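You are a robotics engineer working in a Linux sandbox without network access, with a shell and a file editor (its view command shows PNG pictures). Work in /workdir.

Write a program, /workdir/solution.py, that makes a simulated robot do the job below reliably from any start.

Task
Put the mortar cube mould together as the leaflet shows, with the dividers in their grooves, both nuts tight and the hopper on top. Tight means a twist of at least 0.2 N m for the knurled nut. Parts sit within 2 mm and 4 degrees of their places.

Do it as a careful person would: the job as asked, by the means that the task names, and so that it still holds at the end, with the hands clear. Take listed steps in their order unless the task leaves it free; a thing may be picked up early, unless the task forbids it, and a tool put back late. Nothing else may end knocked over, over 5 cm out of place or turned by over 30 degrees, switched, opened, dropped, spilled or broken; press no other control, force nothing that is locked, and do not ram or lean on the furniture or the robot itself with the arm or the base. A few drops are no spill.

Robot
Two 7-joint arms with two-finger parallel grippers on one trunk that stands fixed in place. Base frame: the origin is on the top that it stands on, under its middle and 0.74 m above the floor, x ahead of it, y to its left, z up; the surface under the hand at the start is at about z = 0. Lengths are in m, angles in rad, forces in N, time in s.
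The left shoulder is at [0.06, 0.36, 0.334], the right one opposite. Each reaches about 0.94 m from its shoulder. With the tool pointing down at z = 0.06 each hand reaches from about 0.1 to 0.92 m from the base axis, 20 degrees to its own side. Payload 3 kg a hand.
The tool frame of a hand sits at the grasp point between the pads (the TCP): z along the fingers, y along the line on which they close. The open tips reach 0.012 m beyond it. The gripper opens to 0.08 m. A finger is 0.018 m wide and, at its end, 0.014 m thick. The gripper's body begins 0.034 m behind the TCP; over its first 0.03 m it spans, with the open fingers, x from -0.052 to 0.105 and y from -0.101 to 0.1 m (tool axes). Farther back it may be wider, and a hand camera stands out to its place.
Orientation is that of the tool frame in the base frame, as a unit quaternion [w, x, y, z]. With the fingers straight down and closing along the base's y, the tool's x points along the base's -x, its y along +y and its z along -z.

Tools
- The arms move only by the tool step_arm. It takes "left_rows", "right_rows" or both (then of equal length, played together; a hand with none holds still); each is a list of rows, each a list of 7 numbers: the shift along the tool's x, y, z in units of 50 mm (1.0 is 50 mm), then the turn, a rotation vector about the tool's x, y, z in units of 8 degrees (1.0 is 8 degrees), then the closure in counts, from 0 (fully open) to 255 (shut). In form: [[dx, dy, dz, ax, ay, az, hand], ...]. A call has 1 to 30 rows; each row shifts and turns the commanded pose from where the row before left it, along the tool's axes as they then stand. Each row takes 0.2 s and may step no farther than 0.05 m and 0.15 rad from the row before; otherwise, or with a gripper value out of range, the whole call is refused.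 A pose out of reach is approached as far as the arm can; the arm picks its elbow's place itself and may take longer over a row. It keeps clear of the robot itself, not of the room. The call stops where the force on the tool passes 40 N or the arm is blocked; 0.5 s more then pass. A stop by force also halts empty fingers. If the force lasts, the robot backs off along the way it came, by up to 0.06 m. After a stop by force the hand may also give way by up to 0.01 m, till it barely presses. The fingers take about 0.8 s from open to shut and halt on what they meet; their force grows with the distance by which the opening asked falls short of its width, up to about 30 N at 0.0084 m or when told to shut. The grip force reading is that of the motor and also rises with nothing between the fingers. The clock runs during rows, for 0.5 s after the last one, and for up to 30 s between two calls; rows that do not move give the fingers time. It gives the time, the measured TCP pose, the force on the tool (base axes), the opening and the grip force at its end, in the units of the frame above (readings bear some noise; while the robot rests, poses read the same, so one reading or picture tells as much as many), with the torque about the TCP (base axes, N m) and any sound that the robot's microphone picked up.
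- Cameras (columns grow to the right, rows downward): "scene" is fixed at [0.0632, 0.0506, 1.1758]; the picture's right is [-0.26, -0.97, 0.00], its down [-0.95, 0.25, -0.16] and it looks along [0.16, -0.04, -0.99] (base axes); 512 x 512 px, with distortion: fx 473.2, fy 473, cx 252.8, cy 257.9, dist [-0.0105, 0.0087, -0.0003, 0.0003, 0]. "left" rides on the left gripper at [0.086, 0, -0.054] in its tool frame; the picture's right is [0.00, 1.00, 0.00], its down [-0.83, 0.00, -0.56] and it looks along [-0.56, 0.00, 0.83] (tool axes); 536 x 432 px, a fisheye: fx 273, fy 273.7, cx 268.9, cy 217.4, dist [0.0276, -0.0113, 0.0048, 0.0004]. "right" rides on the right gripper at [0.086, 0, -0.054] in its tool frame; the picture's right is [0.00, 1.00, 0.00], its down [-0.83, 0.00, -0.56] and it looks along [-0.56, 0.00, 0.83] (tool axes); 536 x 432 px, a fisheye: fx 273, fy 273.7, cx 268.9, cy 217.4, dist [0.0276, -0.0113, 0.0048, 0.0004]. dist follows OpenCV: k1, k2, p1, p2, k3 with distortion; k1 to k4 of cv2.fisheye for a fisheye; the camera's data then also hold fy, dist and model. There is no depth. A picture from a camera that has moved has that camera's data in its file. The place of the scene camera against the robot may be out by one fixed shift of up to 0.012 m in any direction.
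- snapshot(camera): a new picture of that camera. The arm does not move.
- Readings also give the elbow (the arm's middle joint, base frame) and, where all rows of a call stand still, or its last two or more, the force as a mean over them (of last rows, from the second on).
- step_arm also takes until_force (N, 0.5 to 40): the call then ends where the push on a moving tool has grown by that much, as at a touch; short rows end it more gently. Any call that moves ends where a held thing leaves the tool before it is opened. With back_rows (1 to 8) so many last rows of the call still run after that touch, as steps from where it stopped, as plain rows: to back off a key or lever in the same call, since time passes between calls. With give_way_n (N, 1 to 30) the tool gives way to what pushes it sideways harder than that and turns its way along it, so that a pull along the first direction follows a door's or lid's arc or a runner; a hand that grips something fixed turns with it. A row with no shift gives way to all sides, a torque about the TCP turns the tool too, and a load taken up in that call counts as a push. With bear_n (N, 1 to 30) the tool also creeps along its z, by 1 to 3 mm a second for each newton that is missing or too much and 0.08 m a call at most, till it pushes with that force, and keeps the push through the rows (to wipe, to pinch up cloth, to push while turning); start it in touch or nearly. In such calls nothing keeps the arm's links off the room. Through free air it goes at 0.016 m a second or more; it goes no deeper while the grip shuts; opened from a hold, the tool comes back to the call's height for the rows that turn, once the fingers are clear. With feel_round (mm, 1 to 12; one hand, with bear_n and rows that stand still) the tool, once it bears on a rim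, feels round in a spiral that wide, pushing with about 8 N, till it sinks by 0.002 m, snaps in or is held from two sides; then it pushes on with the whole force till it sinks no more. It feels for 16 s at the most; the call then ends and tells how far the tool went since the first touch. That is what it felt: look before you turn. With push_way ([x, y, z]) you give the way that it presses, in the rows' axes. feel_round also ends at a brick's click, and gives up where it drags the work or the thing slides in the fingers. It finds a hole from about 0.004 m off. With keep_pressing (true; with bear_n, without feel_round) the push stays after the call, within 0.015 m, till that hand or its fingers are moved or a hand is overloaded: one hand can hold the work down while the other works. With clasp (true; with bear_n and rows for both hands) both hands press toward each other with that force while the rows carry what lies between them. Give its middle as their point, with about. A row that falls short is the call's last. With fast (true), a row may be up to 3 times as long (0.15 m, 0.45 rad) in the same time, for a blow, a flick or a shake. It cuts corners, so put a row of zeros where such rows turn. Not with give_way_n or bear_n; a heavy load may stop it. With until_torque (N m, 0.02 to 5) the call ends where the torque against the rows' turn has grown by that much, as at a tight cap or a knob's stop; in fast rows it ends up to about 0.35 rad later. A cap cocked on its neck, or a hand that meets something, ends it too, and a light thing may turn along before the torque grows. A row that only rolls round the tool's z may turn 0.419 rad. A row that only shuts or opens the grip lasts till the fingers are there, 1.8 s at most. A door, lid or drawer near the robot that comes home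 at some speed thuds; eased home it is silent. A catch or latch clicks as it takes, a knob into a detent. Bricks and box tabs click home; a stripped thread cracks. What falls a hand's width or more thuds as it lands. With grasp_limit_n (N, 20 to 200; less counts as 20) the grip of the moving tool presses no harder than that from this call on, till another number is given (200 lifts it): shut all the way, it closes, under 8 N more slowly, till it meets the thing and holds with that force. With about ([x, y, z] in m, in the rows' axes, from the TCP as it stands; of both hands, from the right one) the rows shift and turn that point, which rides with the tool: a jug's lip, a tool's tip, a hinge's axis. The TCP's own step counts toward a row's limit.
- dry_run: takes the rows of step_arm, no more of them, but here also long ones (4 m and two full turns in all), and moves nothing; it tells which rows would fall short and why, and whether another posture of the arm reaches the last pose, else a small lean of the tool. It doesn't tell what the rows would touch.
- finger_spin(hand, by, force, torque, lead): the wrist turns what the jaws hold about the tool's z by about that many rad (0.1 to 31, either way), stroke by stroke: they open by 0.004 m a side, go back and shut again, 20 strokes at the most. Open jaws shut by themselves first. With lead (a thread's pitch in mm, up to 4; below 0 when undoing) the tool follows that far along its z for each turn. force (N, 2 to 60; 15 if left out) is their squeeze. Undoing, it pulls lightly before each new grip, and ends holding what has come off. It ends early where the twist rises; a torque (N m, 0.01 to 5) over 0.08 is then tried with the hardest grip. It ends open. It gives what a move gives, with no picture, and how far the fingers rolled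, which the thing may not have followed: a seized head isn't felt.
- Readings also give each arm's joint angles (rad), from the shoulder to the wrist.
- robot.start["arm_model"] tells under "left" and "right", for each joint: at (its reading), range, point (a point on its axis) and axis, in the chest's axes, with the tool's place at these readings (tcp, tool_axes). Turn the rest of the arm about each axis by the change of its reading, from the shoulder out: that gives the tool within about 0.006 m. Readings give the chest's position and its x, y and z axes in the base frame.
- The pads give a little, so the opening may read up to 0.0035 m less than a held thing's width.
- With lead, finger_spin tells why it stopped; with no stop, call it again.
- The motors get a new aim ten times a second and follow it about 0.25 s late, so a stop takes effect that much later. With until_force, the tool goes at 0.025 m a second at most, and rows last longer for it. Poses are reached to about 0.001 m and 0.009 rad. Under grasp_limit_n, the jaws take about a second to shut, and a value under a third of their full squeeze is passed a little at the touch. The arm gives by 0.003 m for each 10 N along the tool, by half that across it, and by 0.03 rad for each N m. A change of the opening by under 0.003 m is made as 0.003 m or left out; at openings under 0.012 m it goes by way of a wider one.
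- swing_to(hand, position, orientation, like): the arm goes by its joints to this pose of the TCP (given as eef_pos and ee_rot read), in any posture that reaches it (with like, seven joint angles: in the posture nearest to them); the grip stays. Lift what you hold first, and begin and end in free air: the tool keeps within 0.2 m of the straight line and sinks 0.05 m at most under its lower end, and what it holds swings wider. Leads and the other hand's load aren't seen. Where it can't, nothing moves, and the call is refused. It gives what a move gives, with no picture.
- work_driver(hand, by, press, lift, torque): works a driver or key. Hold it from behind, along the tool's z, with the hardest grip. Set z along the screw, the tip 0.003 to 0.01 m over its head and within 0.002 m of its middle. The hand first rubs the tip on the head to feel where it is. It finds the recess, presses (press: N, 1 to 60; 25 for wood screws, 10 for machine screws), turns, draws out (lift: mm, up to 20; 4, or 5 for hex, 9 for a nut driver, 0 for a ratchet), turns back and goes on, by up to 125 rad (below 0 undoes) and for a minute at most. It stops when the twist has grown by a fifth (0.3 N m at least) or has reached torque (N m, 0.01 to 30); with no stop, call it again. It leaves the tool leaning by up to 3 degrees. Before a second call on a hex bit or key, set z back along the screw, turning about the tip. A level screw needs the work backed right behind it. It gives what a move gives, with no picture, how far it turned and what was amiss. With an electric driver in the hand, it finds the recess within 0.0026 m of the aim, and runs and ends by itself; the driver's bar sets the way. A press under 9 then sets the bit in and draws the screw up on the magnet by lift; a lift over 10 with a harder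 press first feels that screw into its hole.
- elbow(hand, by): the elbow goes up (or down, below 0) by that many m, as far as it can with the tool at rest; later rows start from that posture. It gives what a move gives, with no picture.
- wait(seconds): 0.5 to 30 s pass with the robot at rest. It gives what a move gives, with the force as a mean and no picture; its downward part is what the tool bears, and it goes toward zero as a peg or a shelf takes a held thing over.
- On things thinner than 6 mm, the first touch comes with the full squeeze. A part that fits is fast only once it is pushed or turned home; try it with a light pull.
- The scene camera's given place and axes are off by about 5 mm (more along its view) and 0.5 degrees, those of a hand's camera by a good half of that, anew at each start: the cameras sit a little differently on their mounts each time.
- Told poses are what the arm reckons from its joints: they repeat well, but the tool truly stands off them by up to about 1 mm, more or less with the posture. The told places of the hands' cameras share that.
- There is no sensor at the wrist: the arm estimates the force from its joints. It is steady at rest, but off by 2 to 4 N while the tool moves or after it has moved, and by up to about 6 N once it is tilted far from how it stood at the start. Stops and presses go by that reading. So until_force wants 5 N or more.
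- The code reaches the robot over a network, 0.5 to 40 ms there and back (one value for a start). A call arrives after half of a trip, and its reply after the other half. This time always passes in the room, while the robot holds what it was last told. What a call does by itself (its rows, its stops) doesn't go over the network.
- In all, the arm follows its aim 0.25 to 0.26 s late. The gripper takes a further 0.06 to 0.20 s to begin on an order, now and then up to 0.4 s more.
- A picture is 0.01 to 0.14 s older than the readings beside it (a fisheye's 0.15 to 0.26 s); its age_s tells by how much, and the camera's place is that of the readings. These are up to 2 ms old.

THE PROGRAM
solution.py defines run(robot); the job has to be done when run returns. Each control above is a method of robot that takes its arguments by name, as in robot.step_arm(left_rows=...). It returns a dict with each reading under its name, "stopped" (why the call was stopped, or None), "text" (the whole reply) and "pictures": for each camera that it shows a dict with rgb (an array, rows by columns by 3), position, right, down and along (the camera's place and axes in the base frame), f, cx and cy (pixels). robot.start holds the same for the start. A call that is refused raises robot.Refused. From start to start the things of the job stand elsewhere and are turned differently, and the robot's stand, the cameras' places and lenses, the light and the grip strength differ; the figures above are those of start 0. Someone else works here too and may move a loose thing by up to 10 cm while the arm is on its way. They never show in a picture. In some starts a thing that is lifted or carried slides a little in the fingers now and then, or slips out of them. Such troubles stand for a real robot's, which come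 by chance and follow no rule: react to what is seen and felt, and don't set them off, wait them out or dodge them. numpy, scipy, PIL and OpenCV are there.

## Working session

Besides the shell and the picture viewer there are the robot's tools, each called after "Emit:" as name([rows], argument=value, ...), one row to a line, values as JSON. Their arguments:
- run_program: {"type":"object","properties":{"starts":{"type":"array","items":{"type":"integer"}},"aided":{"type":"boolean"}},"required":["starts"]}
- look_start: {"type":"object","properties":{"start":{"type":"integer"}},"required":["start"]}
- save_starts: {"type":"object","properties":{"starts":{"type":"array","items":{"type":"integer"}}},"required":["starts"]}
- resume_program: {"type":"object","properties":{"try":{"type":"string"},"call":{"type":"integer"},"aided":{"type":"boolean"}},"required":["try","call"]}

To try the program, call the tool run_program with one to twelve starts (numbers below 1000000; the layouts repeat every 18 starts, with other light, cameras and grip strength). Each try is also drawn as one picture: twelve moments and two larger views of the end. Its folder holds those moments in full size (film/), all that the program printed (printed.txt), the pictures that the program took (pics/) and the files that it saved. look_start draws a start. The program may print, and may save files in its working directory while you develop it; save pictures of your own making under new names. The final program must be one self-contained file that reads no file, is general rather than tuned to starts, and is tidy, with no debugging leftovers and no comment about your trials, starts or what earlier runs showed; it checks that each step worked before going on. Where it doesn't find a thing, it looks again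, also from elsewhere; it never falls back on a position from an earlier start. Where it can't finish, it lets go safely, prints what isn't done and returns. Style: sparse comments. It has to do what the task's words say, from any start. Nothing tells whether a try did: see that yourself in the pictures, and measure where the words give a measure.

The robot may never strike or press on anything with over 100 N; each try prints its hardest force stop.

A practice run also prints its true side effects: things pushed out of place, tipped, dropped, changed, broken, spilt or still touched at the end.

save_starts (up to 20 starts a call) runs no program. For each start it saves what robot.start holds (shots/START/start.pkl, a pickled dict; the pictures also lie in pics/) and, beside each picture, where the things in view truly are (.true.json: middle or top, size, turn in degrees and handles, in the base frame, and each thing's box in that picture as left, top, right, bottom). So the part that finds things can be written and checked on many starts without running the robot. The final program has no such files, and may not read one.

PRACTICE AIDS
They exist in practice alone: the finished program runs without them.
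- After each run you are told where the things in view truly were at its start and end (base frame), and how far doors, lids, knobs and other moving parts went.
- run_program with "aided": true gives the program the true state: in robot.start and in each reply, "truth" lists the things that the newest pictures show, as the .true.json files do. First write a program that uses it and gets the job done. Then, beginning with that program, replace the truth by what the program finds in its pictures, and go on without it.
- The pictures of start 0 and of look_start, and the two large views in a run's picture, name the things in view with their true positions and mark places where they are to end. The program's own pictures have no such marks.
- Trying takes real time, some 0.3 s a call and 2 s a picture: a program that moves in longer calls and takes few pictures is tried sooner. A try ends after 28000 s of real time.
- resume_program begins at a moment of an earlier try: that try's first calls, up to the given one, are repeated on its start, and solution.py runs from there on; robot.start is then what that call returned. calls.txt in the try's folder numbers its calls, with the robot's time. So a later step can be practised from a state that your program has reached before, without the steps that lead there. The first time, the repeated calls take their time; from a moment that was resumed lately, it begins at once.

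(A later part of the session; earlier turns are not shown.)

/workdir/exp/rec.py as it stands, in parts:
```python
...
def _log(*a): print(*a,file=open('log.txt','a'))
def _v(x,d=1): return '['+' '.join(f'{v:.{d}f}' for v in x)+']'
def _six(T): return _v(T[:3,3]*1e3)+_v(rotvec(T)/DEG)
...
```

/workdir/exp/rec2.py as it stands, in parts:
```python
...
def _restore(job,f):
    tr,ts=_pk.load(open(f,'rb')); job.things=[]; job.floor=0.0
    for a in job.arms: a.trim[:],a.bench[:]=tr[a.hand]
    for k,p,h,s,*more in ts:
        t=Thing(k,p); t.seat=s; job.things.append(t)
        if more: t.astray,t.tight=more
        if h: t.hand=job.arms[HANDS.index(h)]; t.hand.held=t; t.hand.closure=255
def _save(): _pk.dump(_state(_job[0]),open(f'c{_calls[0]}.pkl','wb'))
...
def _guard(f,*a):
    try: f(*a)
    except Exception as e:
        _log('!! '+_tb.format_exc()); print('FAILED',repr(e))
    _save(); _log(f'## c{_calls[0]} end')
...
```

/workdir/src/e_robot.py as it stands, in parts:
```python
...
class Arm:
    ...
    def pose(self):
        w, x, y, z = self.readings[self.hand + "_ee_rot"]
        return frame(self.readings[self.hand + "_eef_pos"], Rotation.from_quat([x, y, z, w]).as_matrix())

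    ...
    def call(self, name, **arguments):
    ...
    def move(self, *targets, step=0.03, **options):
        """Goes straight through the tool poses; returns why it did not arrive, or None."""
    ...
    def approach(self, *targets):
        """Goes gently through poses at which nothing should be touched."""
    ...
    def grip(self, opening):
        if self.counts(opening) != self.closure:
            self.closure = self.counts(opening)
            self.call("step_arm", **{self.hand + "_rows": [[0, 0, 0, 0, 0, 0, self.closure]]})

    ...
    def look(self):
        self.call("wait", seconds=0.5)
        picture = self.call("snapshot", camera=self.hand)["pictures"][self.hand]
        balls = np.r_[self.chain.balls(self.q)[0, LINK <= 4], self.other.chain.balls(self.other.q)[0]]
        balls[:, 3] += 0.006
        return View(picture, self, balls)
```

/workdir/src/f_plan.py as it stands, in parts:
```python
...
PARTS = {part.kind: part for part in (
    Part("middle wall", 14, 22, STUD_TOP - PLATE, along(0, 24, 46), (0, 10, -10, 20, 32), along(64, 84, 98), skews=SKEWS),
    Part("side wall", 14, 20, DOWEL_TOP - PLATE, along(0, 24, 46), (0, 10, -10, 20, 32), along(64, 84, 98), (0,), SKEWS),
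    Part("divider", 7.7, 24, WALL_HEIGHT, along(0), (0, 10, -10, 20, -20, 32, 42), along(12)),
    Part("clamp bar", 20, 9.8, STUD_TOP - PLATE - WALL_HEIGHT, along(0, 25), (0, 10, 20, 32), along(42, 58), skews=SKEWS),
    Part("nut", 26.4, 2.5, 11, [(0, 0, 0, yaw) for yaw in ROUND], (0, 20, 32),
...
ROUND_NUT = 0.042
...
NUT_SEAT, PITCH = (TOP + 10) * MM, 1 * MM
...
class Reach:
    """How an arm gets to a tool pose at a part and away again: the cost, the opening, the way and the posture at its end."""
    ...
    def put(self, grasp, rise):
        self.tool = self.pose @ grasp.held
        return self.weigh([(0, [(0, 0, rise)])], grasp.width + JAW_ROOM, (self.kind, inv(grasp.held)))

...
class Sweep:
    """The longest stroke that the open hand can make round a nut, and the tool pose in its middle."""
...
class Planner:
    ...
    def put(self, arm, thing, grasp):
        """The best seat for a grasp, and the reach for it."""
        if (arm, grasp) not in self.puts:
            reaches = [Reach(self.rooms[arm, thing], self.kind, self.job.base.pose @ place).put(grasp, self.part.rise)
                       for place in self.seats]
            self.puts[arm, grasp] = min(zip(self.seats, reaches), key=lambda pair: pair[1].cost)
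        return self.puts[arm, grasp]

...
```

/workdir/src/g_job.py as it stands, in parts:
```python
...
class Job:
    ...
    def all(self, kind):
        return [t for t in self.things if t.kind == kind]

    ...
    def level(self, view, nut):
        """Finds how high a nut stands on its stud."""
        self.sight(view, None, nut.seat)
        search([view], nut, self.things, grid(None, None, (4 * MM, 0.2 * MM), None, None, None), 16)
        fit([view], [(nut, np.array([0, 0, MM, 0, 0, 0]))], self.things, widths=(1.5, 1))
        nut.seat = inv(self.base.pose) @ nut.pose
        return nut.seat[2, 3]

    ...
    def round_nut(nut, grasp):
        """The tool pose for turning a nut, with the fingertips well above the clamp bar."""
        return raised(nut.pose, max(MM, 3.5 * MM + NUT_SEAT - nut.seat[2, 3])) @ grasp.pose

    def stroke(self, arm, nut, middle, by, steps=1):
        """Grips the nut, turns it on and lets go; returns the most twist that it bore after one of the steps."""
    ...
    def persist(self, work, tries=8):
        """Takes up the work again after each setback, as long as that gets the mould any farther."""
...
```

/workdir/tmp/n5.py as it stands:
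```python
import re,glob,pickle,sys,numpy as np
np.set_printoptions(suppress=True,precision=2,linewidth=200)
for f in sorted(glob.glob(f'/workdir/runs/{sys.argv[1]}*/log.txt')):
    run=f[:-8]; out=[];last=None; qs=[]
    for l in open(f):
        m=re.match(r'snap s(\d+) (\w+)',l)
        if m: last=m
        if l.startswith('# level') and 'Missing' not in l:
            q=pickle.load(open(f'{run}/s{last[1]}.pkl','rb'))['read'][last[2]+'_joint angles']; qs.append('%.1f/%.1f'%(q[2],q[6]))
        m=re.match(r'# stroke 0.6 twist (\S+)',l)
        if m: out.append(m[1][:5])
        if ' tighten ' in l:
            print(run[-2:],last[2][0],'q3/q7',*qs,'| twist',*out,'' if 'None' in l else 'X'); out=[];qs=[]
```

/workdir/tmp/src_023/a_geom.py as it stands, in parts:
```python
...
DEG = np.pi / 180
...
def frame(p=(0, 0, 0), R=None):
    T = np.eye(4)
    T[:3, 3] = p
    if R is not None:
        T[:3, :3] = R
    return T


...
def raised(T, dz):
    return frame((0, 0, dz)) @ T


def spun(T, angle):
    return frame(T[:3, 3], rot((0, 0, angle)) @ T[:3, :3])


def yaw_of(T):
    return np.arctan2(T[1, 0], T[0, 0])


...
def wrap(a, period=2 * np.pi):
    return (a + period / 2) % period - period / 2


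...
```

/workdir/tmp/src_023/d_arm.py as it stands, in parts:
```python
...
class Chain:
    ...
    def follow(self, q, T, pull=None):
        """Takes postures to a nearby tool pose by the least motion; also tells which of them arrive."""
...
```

```bash
cd /workdir && cat runs/024_start66/printed.txt | tail -60; grep -n "nut\|NUT\|TIGHT\|class Sweep" src/f_plan.py; python tmp/n5.py 023
```

```text
55:        quarter = 72 if self.kind == "nut" else 90
85:    Part("nut", 26.4, 2.5, 11, [(0, 0, 0, yaw) for yaw in ROUND], (0, 20, 32),
93:ROUND_NUT = 0.042
94:NUT_PROUD = 0.006
102:NUT_SEAT, PITCH = (TOP + 10) * MM, 1 * MM
103:TIGHT, TWIST_DOUBT = 0.2, 0.07
109:         ("nut", [seat(x, 0, TOP + 10) for x in (STUD_X, -STUD_X)]),
193:class Sweep:
194:    """The longest stroke that the open hand can make round a nut, and the tool pose in its middle."""
209:            if stuck or self.room.hand_gap(T[None], ROUND_NUT)[0] < 0:
54 l q3/q7 0.1/-2.2 0.0/-2.2 0.3/-3.2 0.3/-3.2 0.2/-2.8 | twist 0.42 
54 l q3/q7 -0.1/0.6 -0.0/0.6 0.6/-3.0 0.6/-3.1 0.5/-2.4 | twist -0.02 0.29 
57 l q3/q7 0.0/0.9 0.0/0.9 0.7/-2.5 0.8/-3.1 0.9/-3.1 | twist 0.40 
57 l q3/q7 0.0/-2.6 0.0/-2.6 0.2/-3.1 0.3/-3.1 0.2/-2.8 0.2/-2.6 0.3/-3.0 | twist 0.19 0.21 0.29 
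58 l q3/q7 0.0/1.3 0.0/1.3 0.4/-2.4 0.6/-3.1 0.6/-3.0 | twist 0.40 
58 r q3/q7 0.7/1.8 0.6/1.7 0.6/1.6 0.6/1.8 0.7/1.7 0.7/1.7 0.7/1.7 0.7/1.7 0.7/1.8 | twist 0.11 0.21 0.19 0.27 0.16 0.42 
59 l q3/q7 0.0/-2.0 0.0/-2.0 0.3/-3.2 0.3/-3.1 0.3/-2.7 | twist 0.49 
59 l q3/q7 0.1/0.9 0.1/0.9 0.5/-2.8 0.7/-3.0 0.8/-3.0 | twist 0.49 
60 l q3/q7 0.1/-2.3 0.1/-2.3 0.2/-3.2 0.3/-3.2 0.2/-2.6 0.0/-1.5 | twist 0.00 0.27 Troub X
60 l q3/q7 | twist X
60 l q3/q7 | twist X
60 l q3/q7 | twist X
60 l q3/q7 | twist X
60 l q3/q7 -0.0/-2.4 -0.0/-2.4 | twist 0.30 
60 l q3/q7 -0.2/0.4 -0.2/0.4 0.3/-3.1 0.5/-3.2 0.5/-2.5 0.5/-2.5 0.5/-2.5 | twist 0.24 0.22 0.29 
64 l q3/q7 0.1/-2.3 0.1/-2.3 0.3/-3.2 0.3/-3.2 0.3/-3.2 0.2/-2.7 0.0/-1.9 | twist 0.27 0.25 0.35 
64 r q3/q7 0.0/1.0 0.0/1.0 -0.1/1.6 -0.0/1.6 0.1/0.9 | twist 0.33 
66 l q3/q7 0.3/0.7 0.3/0.8 0.8/-2.7 0.9/-3.1 0.7/-2.5 0.8/-2.6 0.8/-2.6 0.9/-3.2 0.7/-2.4 0.8/-2.6 | twist 0.19 0.23 0.23 0.26 0.19 0.21 X
66 l q3/q7 0.2/-2.5 0.2/-2.4 0.2/-2.5 0.2/-2.5 | twist 0.25 0.17 0.33 
66 r q3/q7 0.1/-1.2 0.1/-1.2 -0.3/1.6 -0.3/1.6 -0.2/1.0 -0.2/1.0 | twist 0.06 0.21 0.31 
67 l q3/q7 0.0/-0.7 0.0/-0.7 0.5/-3.1 0.6/-3.1 0.5/-2.6 | twist 0.05 0.37 
67 r q3/q7 -0.0/-1.1 -0.0/-1.1 0.2/1.5 0.3/1.5 0.3/1.0 | twist 0.06 0.35 
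70 l q3/q7 0.1/-2.9 0.0/-2.9 0.2/-3.1 0.3/-3.2 0.2/-2.5 0.2/-2.6 | twist 0.13 0.18 0.28 
70 r q3/q7 0.2/-2.0 0.1/-2.0 -0.5/1.5 -0.4/1.6 -0.4/1.4 | twist 0.27 0.30 
71 l q3/q7 -0.0/1.1 -0.0/1.1 0.7/-2.2 0.9/-3.2 0.9/-3.0 0.6/-1.7 | twist 0.26 Troub X
71 r q3/q7 -0.0/0.5 -0.0/0.5 | twist 0.30 
71 l q3/q7 -0.1/1.2 -0.1/1.2 0.6/-2.2 0.8/-3.2 0.7/-2.4 | twist 0.39 
76 l q3/q7 0.0/-1.9 0.0/-1.9 0.4/-3.1 0.6/-3.2 0.5/-2.4 0.5/-2.5 | twist -0.01 0.25 0.44 
76 l q3/q7 1.1/-0.1 1.3/-0.1 1.4/-0.6 1.4/-0.6 1.4/-0.5 | twist 0.56 
82 l q3/q7 0.0/0.8 -0.0/0.8 0.7/-2.5 0.8/-3.2 0.8/-3.0 0.6/-1.8 | twist 0.25 0.36 
82 r q3/q7 0.0/1.0 0.0/1.0 -0.1/1.7 -0.0/1.6 0.0/1.4 0.1/1.1 | twist 0.19 0.37 
```

```bash
cd /workdir && grep "##" runs/024_start66/log.txt | head -50; sed -n 40,125p src/f_plan.py; sed -n 190,220p src/f_plan.py; grep -n "FINGER" src/b_shapes.py
```

```text
## test 0.15 shut 0 False turned 1.20 -0.11 -0.1 -0.11 0
## test 0.15 shut 1 True turned 0.02 -0.09 -0.18 -0.21 [([0.448, 0.418, 0.009], -78.0)]
## test 0.25 shut 0 False turned 1.20 -0.09 -0.14 -0.14 0
## test 0.25 shut 1 True turned 0.05 -0.23 -0.19 -0.22 [([0.448, 0.418, 0.009], -78.0)]
## test 0.3 shut 1 False turned 1.20 -0.1 -0.05 -0.16 [([0.448, 0.418, 0.009], -78.0)]
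## test 0.4 shut 1 False turned 1.20 -0.08 -0.06 -0.11 [([0.448, 0.418, 0.009], -78.0)]
## test 0.5 shut 1 False turned 1.20 -0.1 -0.08 -0.21 [([0.448, 0.418, 0.009], -78.0)]
## test 0.7 shut 1 False turned 1.20 -0.15 -0.03 -0.17 [([0.448, 0.418, 0.009], -78.0)]
## undo -0.15 [([0.448, 0.418, 0.009], -78.0)] 132.4
## undo -0.15 [([0.448, 0.418, 0.009], -78.0)] 134.8
## undo -0.21 [([0.448, 0.418, 0.009], -78.0)] 137.3
## undo -0.06 [([0.448, 0.418, 0.009], -78.0)] 139.3
## undo -0.16 [([0.448, 0.418, 0.009], -78.0)] 141.7
## undo 0.02 [([0.448, 0.418, 0.009], -78.0)] 144.0
## undo -0.27 [([0.448, 0.418, 0.009], -78.0)] 146.0
## undo -0.29 [([0.448, 0.418, 0.009], -78.0)] 148.2
## undo -0.16 [([0.448, 0.418, 0.009], -78.0)] 150.5
## undo -0.29 [([0.448, 0.418, 0.009], -78.0)] 152.9
## q [0.33 0.16 0.25 2.69 -0.14 0.30 0.24] [395.6 126.6 82.6][41.4 175.2 0.0]
## q [0.33 0.16 0.25 2.69 -0.14 0.30 0.24] [395.6 126.6 82.6][41.4 175.2 0.0]
## lifted [395.3 127.1 127.9][41.4 175.2 0.0]
## c99 tighten None cpu 2
## c99 plan nut left 0.4 from [448 417] grasp [0 0] pitch 0 skew 0 seat [-98 0] cpu 2
## seated nut  [0.1 -0.1 0.4][-0.1 -0.2 0.0] [0.80 272.23]
## c251 tighten None cpu 3
## c251 plan hopper left 0.1 from [508 -116] grasp [0 48] pitch 0 skew 0 seat [0 0] cpu 0
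## seated hopper  [0.8 0.1 -0.0][-0.3 0.2 -0.0] [0.95 2595.09]
## c285 end
                              for (cost, x, y, yaw), pitch in itertools.product(places, pitches))
        self.fetches = by_cost(Grasp(cost, width, np.eye(4), x, y, tips, yaw, pitch, skew) for (cost, x, y, yaw), pitch, skew
                               in itertools.product([*places, *more_places], FETCH_PITCHES, skews))

    def turns_left(self, pose):
        upright = pose[2, 2] > 0.7 or pose[2, 2] < -0.7 and self.kind in REVERSIBLE
        return 0 if upright else 1 if abs(pose[2, 0]) > 0.7 else 2

    def righting(self, pose):
        """Grasps for a part that is not upright, each with a cost and a way to stand it down.

        It gets a quarter turn about the closing line, onto its foot or else onto its end; failing that it is only carried."""
        rest = resting(self.kind, pose)
        boxes = np.sort(apply(rest, SHAPES[self.kind].bounds()), axis=1) / MM
        size = np.ptp(boxes, axis=(0, 1))
        quarter = 72 if self.kind == "nut" else 90
        options = []
        for yaw, pitch, turn in itertools.product((0, 90, 180, 270), (0, 15, -15, 26, -26, 38, -38, 45, -45),
                                                  (0, quarter, -quarter)):
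            axes = [1, 0] if yaw % 180 else [0, 1]
            length, width = size[axes]
            goal = frame(R=rot(flat(0, 0, 0, yaw * DEG)[:3, 1] * turn * DEG)) @ rest
            goal = grounded(self.kind, shifted(goal, -apply(goal, SHAPES[self.kind].middle())))
            if width > 56 or abs(pitch + turn) > 64 or turn and self.turns_left(goal) >= self.turns_left(rest):
                continue
            for offset in {0, *(side * max(length / 2 - inset, 0) for side in (1, -1) for inset in (1.5, 5, 14, 24))}:
                beside = np.maximum(boxes[:, 0, axes[0]] - offset, offset - boxes[:, 1, axes[0]])
                gripped, grazed = (boxes[beside < reach, :, axes[1]] for reach in (4, 15))
                x, y = np.array([offset, (gripped.min() + gripped.max()) / 2])[axes]
                for tips in {max(1.5, size[2] - depth) for depth in (20, 30) if len(gripped) == len(grazed)}:
                    grasp = Grasp(0, np.ptp(gripped), rest, x, y, tips, yaw, pitch)
                    shaky = (offset / 80) ** 2 + 3 / (length / 2 - abs(offset)) + (tips - max(1.5, size[2] - 30)) / 8
                    if lowest(hand_boxes(grasp.jaws[0]), np.array([rest, goal]) @ grasp.pose).min() > MM:
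                        slant = (pitch ** 2 + (pitch + turn) ** 2) / 50 ** 2
                        options.append((shaky + slant + 7 * self.turns_left(goal) + 3 * (not turn), grasp, goal))
        return sorted(options, key=lambda option: option[0])


ROUND = range(0, 360, 45)
SKEWS = (0, 25, -25, 45, -45)
PARTS = {part.kind: part for part in (
    Part("middle wall", 14, 22, STUD_TOP - PLATE, along(0, 24, 46), (0, 10, -10, 20, 32), along(64, 84, 98), skews=SKEWS),
    Part("side wall", 14, 20, DOWEL_TOP - PLATE, along(0, 24, 46), (0, 10, -10, 20, 32), along(64, 84, 98), (0,), SKEWS),
    Part("divider", 7.7, 24, WALL_HEIGHT, along(0), (0, 10, -10, 20, -20, 32, 42), along(12)),
    Part("clamp bar", 20, 9.8, STUD_TOP - PLATE - WALL_HEIGHT, along(0, 25), (0, 10, 20, 32), along(42, 58), skews=SKEWS),
    Part("nut", 26.4, 2.5, 11, [(0, 0, 0, yaw) for yaw in ROUND], (0, 20, 32),
         [(0.1, 0, 0, yaw + more) for yaw in ROUND for more in (15, 30)], ROUND),
    Part("hopper", 3, 14, 28, [(0, 0, y, yaw) for y in (48.5, -48.5) for yaw in (0, 180)], (0, 10, 20, -10)))}
# Pushes along x: with the shut fingers, or with one finger of the open hand.
PUSHES = by_cost(Grasp(6 * (yaw % 90 > 0) + abs(out) / 10, 2 * abs(out), np.eye(4), out * np.sin(yaw % 180 * DEG),
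                       -out * np.cos(yaw % 180 * DEG), 0, yaw, pitch)
                 for out, yaw, pitch in itertools.product((0, 38, -38), range(0, 360, 30), (0, 20, -20, -28, 32, 45, 55))
                 if not out or 50 < yaw % 180 < 130)
ROUND_NUT = 0.042
NUT_PROUD = 0.006


def seat(x, y, z, yaw=0):
    return flat(x * MM, y * MM, z * MM, yaw * DEG)


TOP = PLATE + WALL_HEIGHT
NUT_SEAT, PITCH = (TOP + 10) * MM, 1 * MM
TIGHT, TWIST_DOUBT = 0.2, 0.07
STEPS = [("middle wall", [seat(0, 0, PLATE)]),
         ("side wall", [seat(0, DOWEL_Y, PLATE, 180), seat(0, -DOWEL_Y, PLATE)]),
         ("divider", [seat(x, DOWEL_Y / 2, PLATE, 90) for x in GROOVES]),
         ("divider", [seat(x, -DOWEL_Y / 2, PLATE, 90) for x in GROOVES]),
         ("clamp bar", [seat(x, 0, TOP - 8, 90) for x in (STUD_X, -STUD_X)]),
         ("nut", [seat(x, 0, TOP + 10) for x in (STUD_X, -STUD_X)]),
         ("hopper", [seat(0, 0, TOP - 7)])]


def passing(path, step=0.015):
    return np.array([between(A, B, s) for A, B in zip(path, path[1:])
                     for s in np.linspace(0, 1, int(apart(A, B)[0] / step) + 2)])


def cramp(points):
    """How near points lie to the pedestals and the mast, or to what is behind them."""
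    near = sum(np.maximum(r - np.hypot(np.maximum(points[..., 0] - x, 0), points[..., 1] - y), 0) ** 1.5
               for x, y, r in ((0.05, 0.36, 0.33), (0.05, -0.36, 0.33), (0, 0, 0.2)))
    return near + 0.2 * np.maximum(0.3 - points[..., 0], 0)


class Reach:
        return self


class Sweep:
    """The longest stroke that the open hand can make round a nut, and the tool pose in its middle."""

    def __init__(self, room, tool, q):
        self.room, self.tool, self.q = room, tool, q
        ahead = self.free(-1, 5.25)
        back = self.free(1, 5.25 - ahead)
        self.stroke, self.middle = min(ahead + back, 3.9), spun(tool, (back - ahead) / 2)

    def free(self, way, most):
        q, chain = self.q, self.room.arm.chain
        for angle in np.arange(0.15, most + 0.01, 0.15):
            T, slack = spun(self.tool, way * angle), min(0.3, chain.slack(q).ravel()[6])
            q, ok = chain.follow(q, T)
            rolled = chain.slack(self.q - way * angle * chain.mirror[1])[6]
            stuck = not ok[0] or chain.slack(q)[0, 6] < slack or rolled < 0.05 or self.room.strain(q)[0] > 4
            if stuck or self.room.hand_gap(T[None], ROUND_NUT)[0] < 0:
                return angle - 0.15
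        return most


class Plan:
    """Which arm takes which thing how, and to which seat or else to which place on the bench."""

    def __init__(self, cost, arm, thing, grasp, pick, put, seat=None, place=None):
        self.cost, self.arm, self.thing, self.grasp = cost, arm, thing, grasp
        self.pick, self.put, self.seat, self.place = pick, put, seat, place

166:FINGER = [(9, 0, 15, -12, 12), (10, 6, 22, -24, -4), (11, 10, 28, -40, -18), (11, 0, 28, -40, -32)]
```

```bash
cd /workdir && grep -l finger_spin runs/*/log.txt runs/*/printed.txt runs/*/calls.txt 2>/dev/null; for f in $(grep -l finger_spin runs/*/log.txt); do grep -n -B2 -A2 finger_spin $f | cut -c1-500; done; cat runs/024_start66/printed.txt; ls runs/024_start66 | grep -v pkl
```

```text
runs/011_start21/log.txt
runs/012_start21/log.txt
runs/011_start21/calls.txt
runs/012_start21/calls.txt
45-# part in seat frame [0.1 0.1 11.7][0.1 -0.1 0.2]
46-truth [('clamp bar', [0.45, 0.144, 0.056], [0.047, 0.065], -87.0), ('clamp bar', [0.461, -0.052, 0.056], [0.047, 0.065], 93.0), ('knurled nut', [0.613, 0.275, 0.009], [0.0, 0.017], 37.0)]
47:c29 614s finger_spin l n=0 by=1.5 lead=1 torque=0.3 p=[460.2 -53.4 90.2] F=[1.5 1.0 1.4] Tz=-0.23 w=0.0413 | fingers rolled: 1.501 / strokes: 2
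48-q [ 0.47  0.49  0.33  2.11 -0.27  0.58 -0.46]
49-c30 615s wait l n=0 seconds=0.5 p=[460.2 -53.4 90.2] F=[1.4 1.0 1.1] Tz=-0.23 w=0.0413
--
53-# part in seat frame [0.1 2.0 12.9][-1.4 -0.1 -85.9]
54-truth [('clamp bar', [0.45, 0.144, 0.056], [0.047, 0.065], -87.0), ('clamp bar', [0.461, -0.052, 0.056], [0.047, 0.065], 93.0), ('knurled nut', [0.613, 0.275, 0.009], [0.0, 0.017], 37.0)]
55:c32 624s finger_spin l n=0 by=3.14 lead=1 torque=0.3 p=[459.9 -51.7 90.1] F=[-0.4 -0.5 -0.1] Tz=-0.32 w=0.0408 | fingers rolled: 3.142 / strokes: 2
56-q [-0.09  0.72  0.89  2.07 -0.83  0.77 -3.25]
57-c33 625s wait l n=0 seconds=0.5 p=[459.8 -51.7 90.1] F=[-0.4 -0.4 -0.1] Tz=-0.33 w=0.0408
--
61-# part in seat frame [0.0 -2.2 13.1][1.7 -0.9 94.3]
62-truth [('clamp bar', [0.45, 0.144, 0.056], [0.047, 0.065], -87.0), ('clamp bar', [0.461, -0.052, 0.056], [0.047, 0.065], 93.0), ('knurled nut', [0.613, 0.275, 0.009], [0.0, 0.017], 37.0)]
63:c35 654s finger_spin l n=0 by=6.28 lead=1 torque=0.3 p=[459.8 -52.2 89.5] F=[1.4 -0.9 -0.5] Tz=-0.38 w=0.0408 | fingers rolled: 6.283 / strokes: 3
64-q [-0.09  0.73  0.9   2.06 -0.85  0.78 -3.24]
65-c36 655s wait l n=0 seconds=0.5 p=[459.9 -52.2 89.5] F=[1.3 -1.0 -0.3] Tz=-0.38 w=0.0408
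36-level [-98.0 -0.1 68.3][0.0 0.0 0.0] tool [0.5 -0.2 82.5][-59.2 169.5 0.1] q [-0.02 0.69 0.82 2.07 -0.78 0.73 -2.67]
37-c27 688s step_arm l n=9  p=[460.0 -52.9 83.6] F=[0.5 -0.7 -0.5] Tz=-0.15 w=0.0398
38:c28 757s finger_spin l n=0 by=31 lead=1 torque=0.3 p=[460.1 -51.8 83.8] F=[0.6 0.6 0.5] Tz=-0.36 w=0.0412 | fingers rolled: 20.071 / strokes: 7
39-c29 758s wait l n=0 seconds=0.5 p=[460.1 -51.8 83.9] F=[0.6 0.7 0.4] Tz=-0.36 w=0.0412
40-snap s005 left
calls.txt
film
film.png
log.txt
pics
printed.txt
solution.py
```

```bash
cd /workdir && cat > exp/n6.py <<'E'

def run(robot):
    job=Job(robot); _restore(job,'/workdir/runs/023_start66/c663.pkl'); arm=job.arms[0]
    turned=[0,None]
    def truth(arm,expect=0):
        r=arm.call('snapshot',camera=arm.hand)
        t=[t for t in r.get('truth',[]) if 'nut' in t['name']]
        if not t: return 'none'
        t=t[0]
        if turned[1] is not None: turned[0]+=(turned[1]-t['yaw']-expect+180)%360-180+expect
        turned[1]=t['yaw']; return '%s turned %.0f'%(t['centre'],turned[0])
    def tighten(self,nut):
        options = []
        for arm, grasp in itertools.product(self.arms, PARTS["nut"].grasps):
            if grasp.cost < min([o[0] for o in options], default=np.inf):
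                room = self.room(arm, nut)
                reach = Reach(room, "nut", raised(nut.pose, 0.001)).put(grasp, 0.045)
                if np.isfinite(reach.cost):
                    sweep = Sweep(room, reach.tool, arm.chain.follow(reach.q, reach.tool)[0][0])
                    far = np.abs(reach.q - arm.q).max()
                    options.append((grasp.cost + reach.cost + 8 / (sweep.stroke + 0.01) - 2 + far / 4, arm, grasp, reach))
        cost, arm, grasp, reach = min(options, key=lambda o: o[0], default=(np.inf,) * 4)
        self.start(arm, reach); arm.grip(ROUND_NUT); self.level(arm.look(), nut); arm.approach(self.round_nut(nut, grasp))
        _log('## t0',truth(arm))
        def sw():
            left=self.level(arm.look(), nut)-NUT_SEAT
            return left,Sweep(self.room(arm, nut), frame(self.round_nut(nut, grasp)[:3, 3], arm.aim[:3, :3]), arm.q)
        while turned[0]<5.75*360:
            left,sweep=sw(); by=min(sweep.stroke,(5.78*360-turned[0])*DEG); before=turned[0]
            self.stroke(arm,nut,sweep.middle,by); _log('## big %.0f'%(by/DEG),'left %.1f'%(left*1e3),truth(arm,by/DEG*.7))
            if turned[0]-before<by/DEG*.6: break
        _save(); _log(f'## c{_calls[0]} near seat')
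        left,sweep=sw(); M=sweep.middle
        def start(angle,dz=0):
            now = wrap(yaw_of(arm.aim) - yaw_of(M))
            arm.approach(*[raised(spun(M, a),dz) for a in np.linspace(now, angle, 3)]); arm.grip(0)
            return frame((*arm.pose[:2,3],M[2,3]+dz),spun(M,angle)[:3,:3])
        def torque():
            v=[arm.torque[2]]
            for _ in range(2): arm.call('wait',seconds=.5); v.append(arm.torque[2])
            return _v(v,2)
        T=start(1.5); _log('## gripped',torque(),arm.readings[arm.hand+'_gripper_force'])
        still=0
        for a in np.arange(.07,3,.07):
            before=turned[0]; arm.move(spun(T,-a)); _log('## step %.0f'%(a/DEG),torque(),arm.opening,truth(arm))
            still=still+1 if turned[0]-before<1.5 else 0
            if still>9: break
        arm.grip(ROUND_NUT); _log('## open',torque(),truth(arm)); _save(); _log(f'## c{_calls[0]} seated')
        for name,row,dz,opt in (('slow',.1,0,{}),('mid',.2,0,{}),('normal',.39,0,{'until_torque':.9}),('normal',.39,0,{'until_torque':.9}),('plain',.41,0,{}),('deep',.39,-.003,{}),('lift',.39,0,{'grasp_limit_n':200}),('fast',.44,0,{'fast':True})):
            T=start(.8,dz); n=int(1.6/row)
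            r=arm.call('step_arm',**{arm.hand+'_rows':[[0,0,0,0,0,round(row/8/DEG,3),255]]*n},**opt); arm.aim=spun(T,-n*round(row/8/DEG,3)*8*DEG) if not r['stopped'] else arm.pose
            t=torque(); f=arm.readings[arm.hand+'_gripper_force']; arm.grip(ROUND_NUT); _log('##',name,t,torque(),f,truth(arm),_six(arm.pose))
        for tq in (.3,.6):
            r=arm.call('finger_spin',hand=arm.hand,by=1.0,torque=tq,force=60,lead=1); arm.aim=arm.pose; _log('## spin',tq,truth(arm),_six(arm.pose),_v(arm.q,2),r['stopped'])
        arm.closure=0; arm.grip(ROUND_NUT); arm.move(raised(arm.aim,.045))
    def test():
        arm.move(raised(arm.aim,.045))
        for n in job.all('nut'): n.tight=n.seat is not None
        plan=job.persist(job.advance); tighten(job,plan.thing)
    _guard(test)
E
./mk.sh exp/n6.py; grep -n "def spun" -A4 src/a_geom.py
```

```text
63:def spun(T, angle):
64-    return frame(T[:3, 3], rot((0, 0, angle)) @ T[:3, :3])
65-
66-
67-def yaw_of(T):
```

Emit:
resume_program(try="023_start66", call=663, aided=true)

```text
start 66: the program ran to its end; ended at 1324 s after 354 calls; force stops 0; side effects: none; picture: runs/025_start66/film.png
truly, at the start (base frame, m): mould base middle [0.391, 0.224, 0.038], turned -86.0 degrees; mould middle wall middle [0.25, 0.217, 0.02], turned 89.0 degrees; mould side wall middle [0.171, 0.563, 0.02], turned 134.0 degrees; mould side wall middle [0.221, -0.16, 0.02], turned 98.0 degrees; mould divider middle [0.37, 0.508, 0.026], turned -97.0 degrees; mould divider middle [0.365, 0.47, 0.026], turned -97.0 degrees; mould divider middle [0.36, 0.433, 0.026], turned -97.0 degrees; mould divider middle [0.355, 0.395, 0.026], turned -97.0 degrees; clamp bar middle [0.129, 0.222, 0.009], turned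 -86.0 degrees; mould divider middle [0.313, 0.023, 0.026], turned -86.0 degrees; mould divider middle [0.316, -0.015, 0.026], turned -86.0 degrees; mould divider middle [0.319, -0.053, 0.026], turned -86.0 degrees; mould divider middle [0.322, -0.091, 0.026], turned -86.0 degrees; clamp bar middle [0.523, 0.518, 0.009], turned -143.0 degrees; filling hopper middle [0.508, -0.116, 0.02], turned -170.0 degrees; knurled nut middle [0.448, 0.418, 0.009], turned -78.0 degrees
truly, at the end (base frame, m): mould base middle [0.391, 0.224, 0.038], turned -86.0 degrees; mould middle wall middle [0.391, 0.224, 0.035], turned -86.0 degrees; mould side wall middle [0.337, 0.22, 0.035], turned -86.0 degrees; mould side wall middle [0.445, 0.227, 0.035], turned 94.0 degrees; mould divider middle [0.369, 0.15, 0.035], turned 94.0 degrees; mould divider middle [0.366, 0.198, 0.035], turned -87.0 degrees; mould divider middle [0.362, 0.246, 0.035], turned -86.0 degrees; mould divider middle [0.359, 0.294, 0.035], turned -86.0 degrees; clamp bar middle [0.385, 0.322, 0.056], turned -86.0 degrees; mould divider middle [0.423, 0.154, 0.035], turned -87.0 degrees; mould divider middle [0.42, 0.201, 0.035], turned -86.0 degrees; mould divider middle [0.414, 0.298, 0.035], turned -86.0 degrees; mould divider middle [0.416, 0.249, 0.035], turned -87.0 degrees; clamp bar middle [0.397, 0.126, 0.056], turned -87.0 degrees; filling hopper middle [0.508, -0.116, 0.02], turned -170.0 degrees; knurled nut middle [0.385, 0.322, 0.074], turned -147.0 degrees
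```

```bash
cd /workdir; grep "##\|!!\|finger_spin" runs/025_start66/log.txt | cut -c1-260
```

```text
## c1 plan nut left 0.4 from [448 417] grasp [0 0] pitch 0 skew 0 seat [-98 0] cpu 2
## seated nut  [-0.0 0.1 0.2][-0.2 -0.2 -0.0] [0.81 274.60]
## t0 [0.385, 0.322, 0.08] turned 0
## big 223 left 6.5 [0.385, 0.322, 0.079] turned 218
## big 223 left 5.6 [0.385, 0.322, 0.078] turned 440
## big 223 left 5.0 [0.385, 0.322, 0.078] turned 667
## big 223 left 4.4 [0.385, 0.322, 0.077] turned 882
## big 223 left 3.8 [0.385, 0.322, 0.076] turned 1106
## big 223 left 3.1 [0.385, 0.322, 0.076] turned 1331
## big 223 left 2.5 [0.385, 0.322, 0.075] turned 1555
## big 223 left 2.0 [0.385, 0.322, 0.075] turned 1781
## big 223 left 1.0 [0.385, 0.322, 0.074] turned 2007
## big 74 left 0.7 [0.385, 0.322, 0.074] turned 2081
## c113 near seat
## gripped [0.07 0.07 0.06] 23.8
## step 4 [0.02 0.03 0.02] 0.0265 [0.385, 0.322, 0.074] turned 2085
## step 8 [0.03 0.05 0.05] 0.0265 [0.385, 0.322, 0.074] turned 2089
## step 12 [0.04 0.04 0.05] 0.0262 [0.385, 0.322, 0.074] turned 2093
## step 16 [0.08 0.09 0.08] 0.0262 [0.385, 0.322, 0.074] turned 2097
## step 20 [0.11 0.07 0.09] 0.0262 [0.385, 0.322, 0.074] turned 2101
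## step 24 [0.07 0.09 0.09] 0.0262 [0.385, 0.322, 0.074] turned 2106
## step 28 [0.01 0.02 0.03] 0.0262 [0.385, 0.322, 0.074] turned 2110
## step 32 [0.07 0.09 0.08] 0.0262 [0.385, 0.322, 0.074] turned 2114
## step 36 [0.16 0.17 0.16] 0.0262 [0.385, 0.322, 0.074] turned 2118
## step 40 [0.11 0.10 0.10] 0.0262 [0.385, 0.322, 0.074] turned 2122
## step 44 [0.03 0.07 0.06] 0.0262 [0.385, 0.322, 0.074] turned 2126
## step 48 [0.02 0.02 0.04] 0.0262 [0.385, 0.322, 0.074] turned 2130
## step 52 [0.05 0.09 0.09] 0.0262 [0.385, 0.322, 0.074] turned 2134
## step 56 [0.12 0.13 0.15] 0.0262 [0.385, 0.322, 0.074] turned 2138
## step 60 [0.17 0.15 0.16] 0.0262 [0.385, 0.322, 0.074] turned 2142
## step 64 [0.13 0.14 0.15] 0.0262 [0.385, 0.322, 0.074] turned 2146
## step 68 [0.10 0.09 0.08] 0.0262 [0.385, 0.322, 0.074] turned 2150
## step 72 [0.09 0.03 0.08] 0.0262 [0.385, 0.322, 0.074] turned 2154
## step 76 [0.09 0.08 0.16] 0.0262 [0.385, 0.322, 0.074] turned 2158
## step 80 [0.11 0.17 0.03] 0.0265 [0.385, 0.322, 0.074] turned 2162
## step 84 [0.10 0.03 0.08] 0.0265 [0.385, 0.322, 0.074] turned 2162
## step 88 [0.09 0.13 0.13] 0.0265 [0.385, 0.322, 0.074] turned 2162
## step 92 [0.06 0.00 0.05] 0.0262 [0.385, 0.322, 0.074] turned 2162
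## step 96 [-0.02 -0.02 -0.14] 0.026 [0.385, 0.322, 0.074] turned 2162
## step 100 [0.04 0.02 -0.05] 0.0257 [0.385, 0.322, 0.074] turned 2162
## step 104 [0.28 0.25 -0.07] 0.0257 [0.385, 0.322, 0.074] turned 2165
## step 108 [0.22 0.10 0.03] 0.0257 [0.385, 0.322, 0.074] turned 2169
## step 112 [0.17 0.10 -0.06] 0.026 [0.385, 0.322, 0.074] turned 2171
## step 116 [0.08 -0.11 0.09] 0.0262 [0.385, 0.322, 0.074] turned 2171
## step 120 [0.11 -0.04 -0.01] 0.0265 [0.385, 0.322, 0.074] turned 2171
## step 124 [0.13 0.02 0.00] 0.0265 [0.385, 0.322, 0.074] turned 2171
## step 128 [0.14 0.12 0.13] 0.0265 [0.385, 0.322, 0.074] turned 2171
## step 132 [0.05 0.04 0.02] 0.026 [0.385, 0.322, 0.074] turned 2171
## step 136 [-0.03 -0.12 -0.19] 0.0257 [0.385, 0.322, 0.074] turned 2171
## step 140 [0.33 0.30 0.25] 0.0257 [0.385, 0.322, 0.074] turned 2171
## step 144 [0.35 0.26 0.16] 0.026 [0.385, 0.322, 0.074] turned 2171
## step 148 [0.36 0.21 0.26] 0.0262 [0.385, 0.322, 0.074] turned 2172
## step 152 [0.29 0.21 0.24] 0.0265 [0.385, 0.322, 0.074] turned 2172
## open [0.12 0.11 0.12] [0.385, 0.322, 0.074] turned 2172
## c275 seated
## slow [0.00 0.04 -0.14] [0.01 0.01 0.01] 23.7 [0.385, 0.322, 0.074] turned 2172 [384.9 321.4 82.6][-90.2 155.5 0.2]
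## mid [-0.17 -0.09 -0.25] [-0.10 -0.09 -0.10] 23.8 [0.385, 0.322, 0.074] turned 2172 [384.9 321.4 82.5][-90.5 155.5 0.2]
## normal [0.07 0.02 -0.07] [0.04 0.05 0.04] 24.1 [0.385, 0.322, 0.074] turned 2172 [384.9 321.3 82.3][93.1 -154.1 -0.0]
## normal [0.27 0.23 0.15] [0.19 0.19 0.19] 23.4 [0.385, 0.322, 0.074] turned 2172 [384.5 321.2 82.4][93.2 -153.9 -0.0]
## plain [0.25 -0.07 0.07] [0.09 0.08 0.07] 23.6 [0.385, 0.322, 0.074] turned 2173 [384.7 320.4 82.6][-117.3 136.4 0.2]
## deep [0.05 -0.04 -0.13] [-0.05 -0.04 -0.05] 24.1 [0.385, 0.322, 0.074] turned 2174 [384.9 322.1 80.2][93.4 -153.9 -0.0]
## lift [0.04 -0.03 -0.09] [-0.02 -0.02 -0.02] 24.6 [0.385, 0.322, 0.074] turned 2175 [384.8 322.3 83.3][93.6 -153.6 -0.2]
## fast [0.36 0.22 0.31] [0.05 0.04 0.05] 23.7 [0.385, 0.322, 0.074] turned 2175 [384.7 322.0 83.6][-111.4 141.3 0.0]
c349 1315s finger_spin r n=0 by=1 torque=0.3 force=60 lead=1 p=[384.5 321.9 83.6] F=[-1.2 -0.1 -0.6] Tz=-0.04 w=0.0408 | fingers rolled: 0.995 / strokes: 1
## spin 0.3 [0.385, 0.322, 0.074] turned 2176 [384.5 321.9 83.6][-29.3 177.4 0.0] [1.11 0.96 0.02 1.23 -0.02 0.95 0.81] None
c351 1322s finger_spin r n=0 by=1 torque=0.6 force=60 lead=1 p=[385.0 321.8 83.5] F=[0.7 -0.5 -2.1] Tz=-0.01 w=0.04 | fingers rolled: 0.995 / strokes: 1
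## spin 0.6 [0.385, 0.322, 0.074] turned 2176 [385.0 321.8 83.5][59.2 169.9 0.0] [1.19 0.97 -0.09 1.23 0.09 0.95 1.76] None
## c354 end
```

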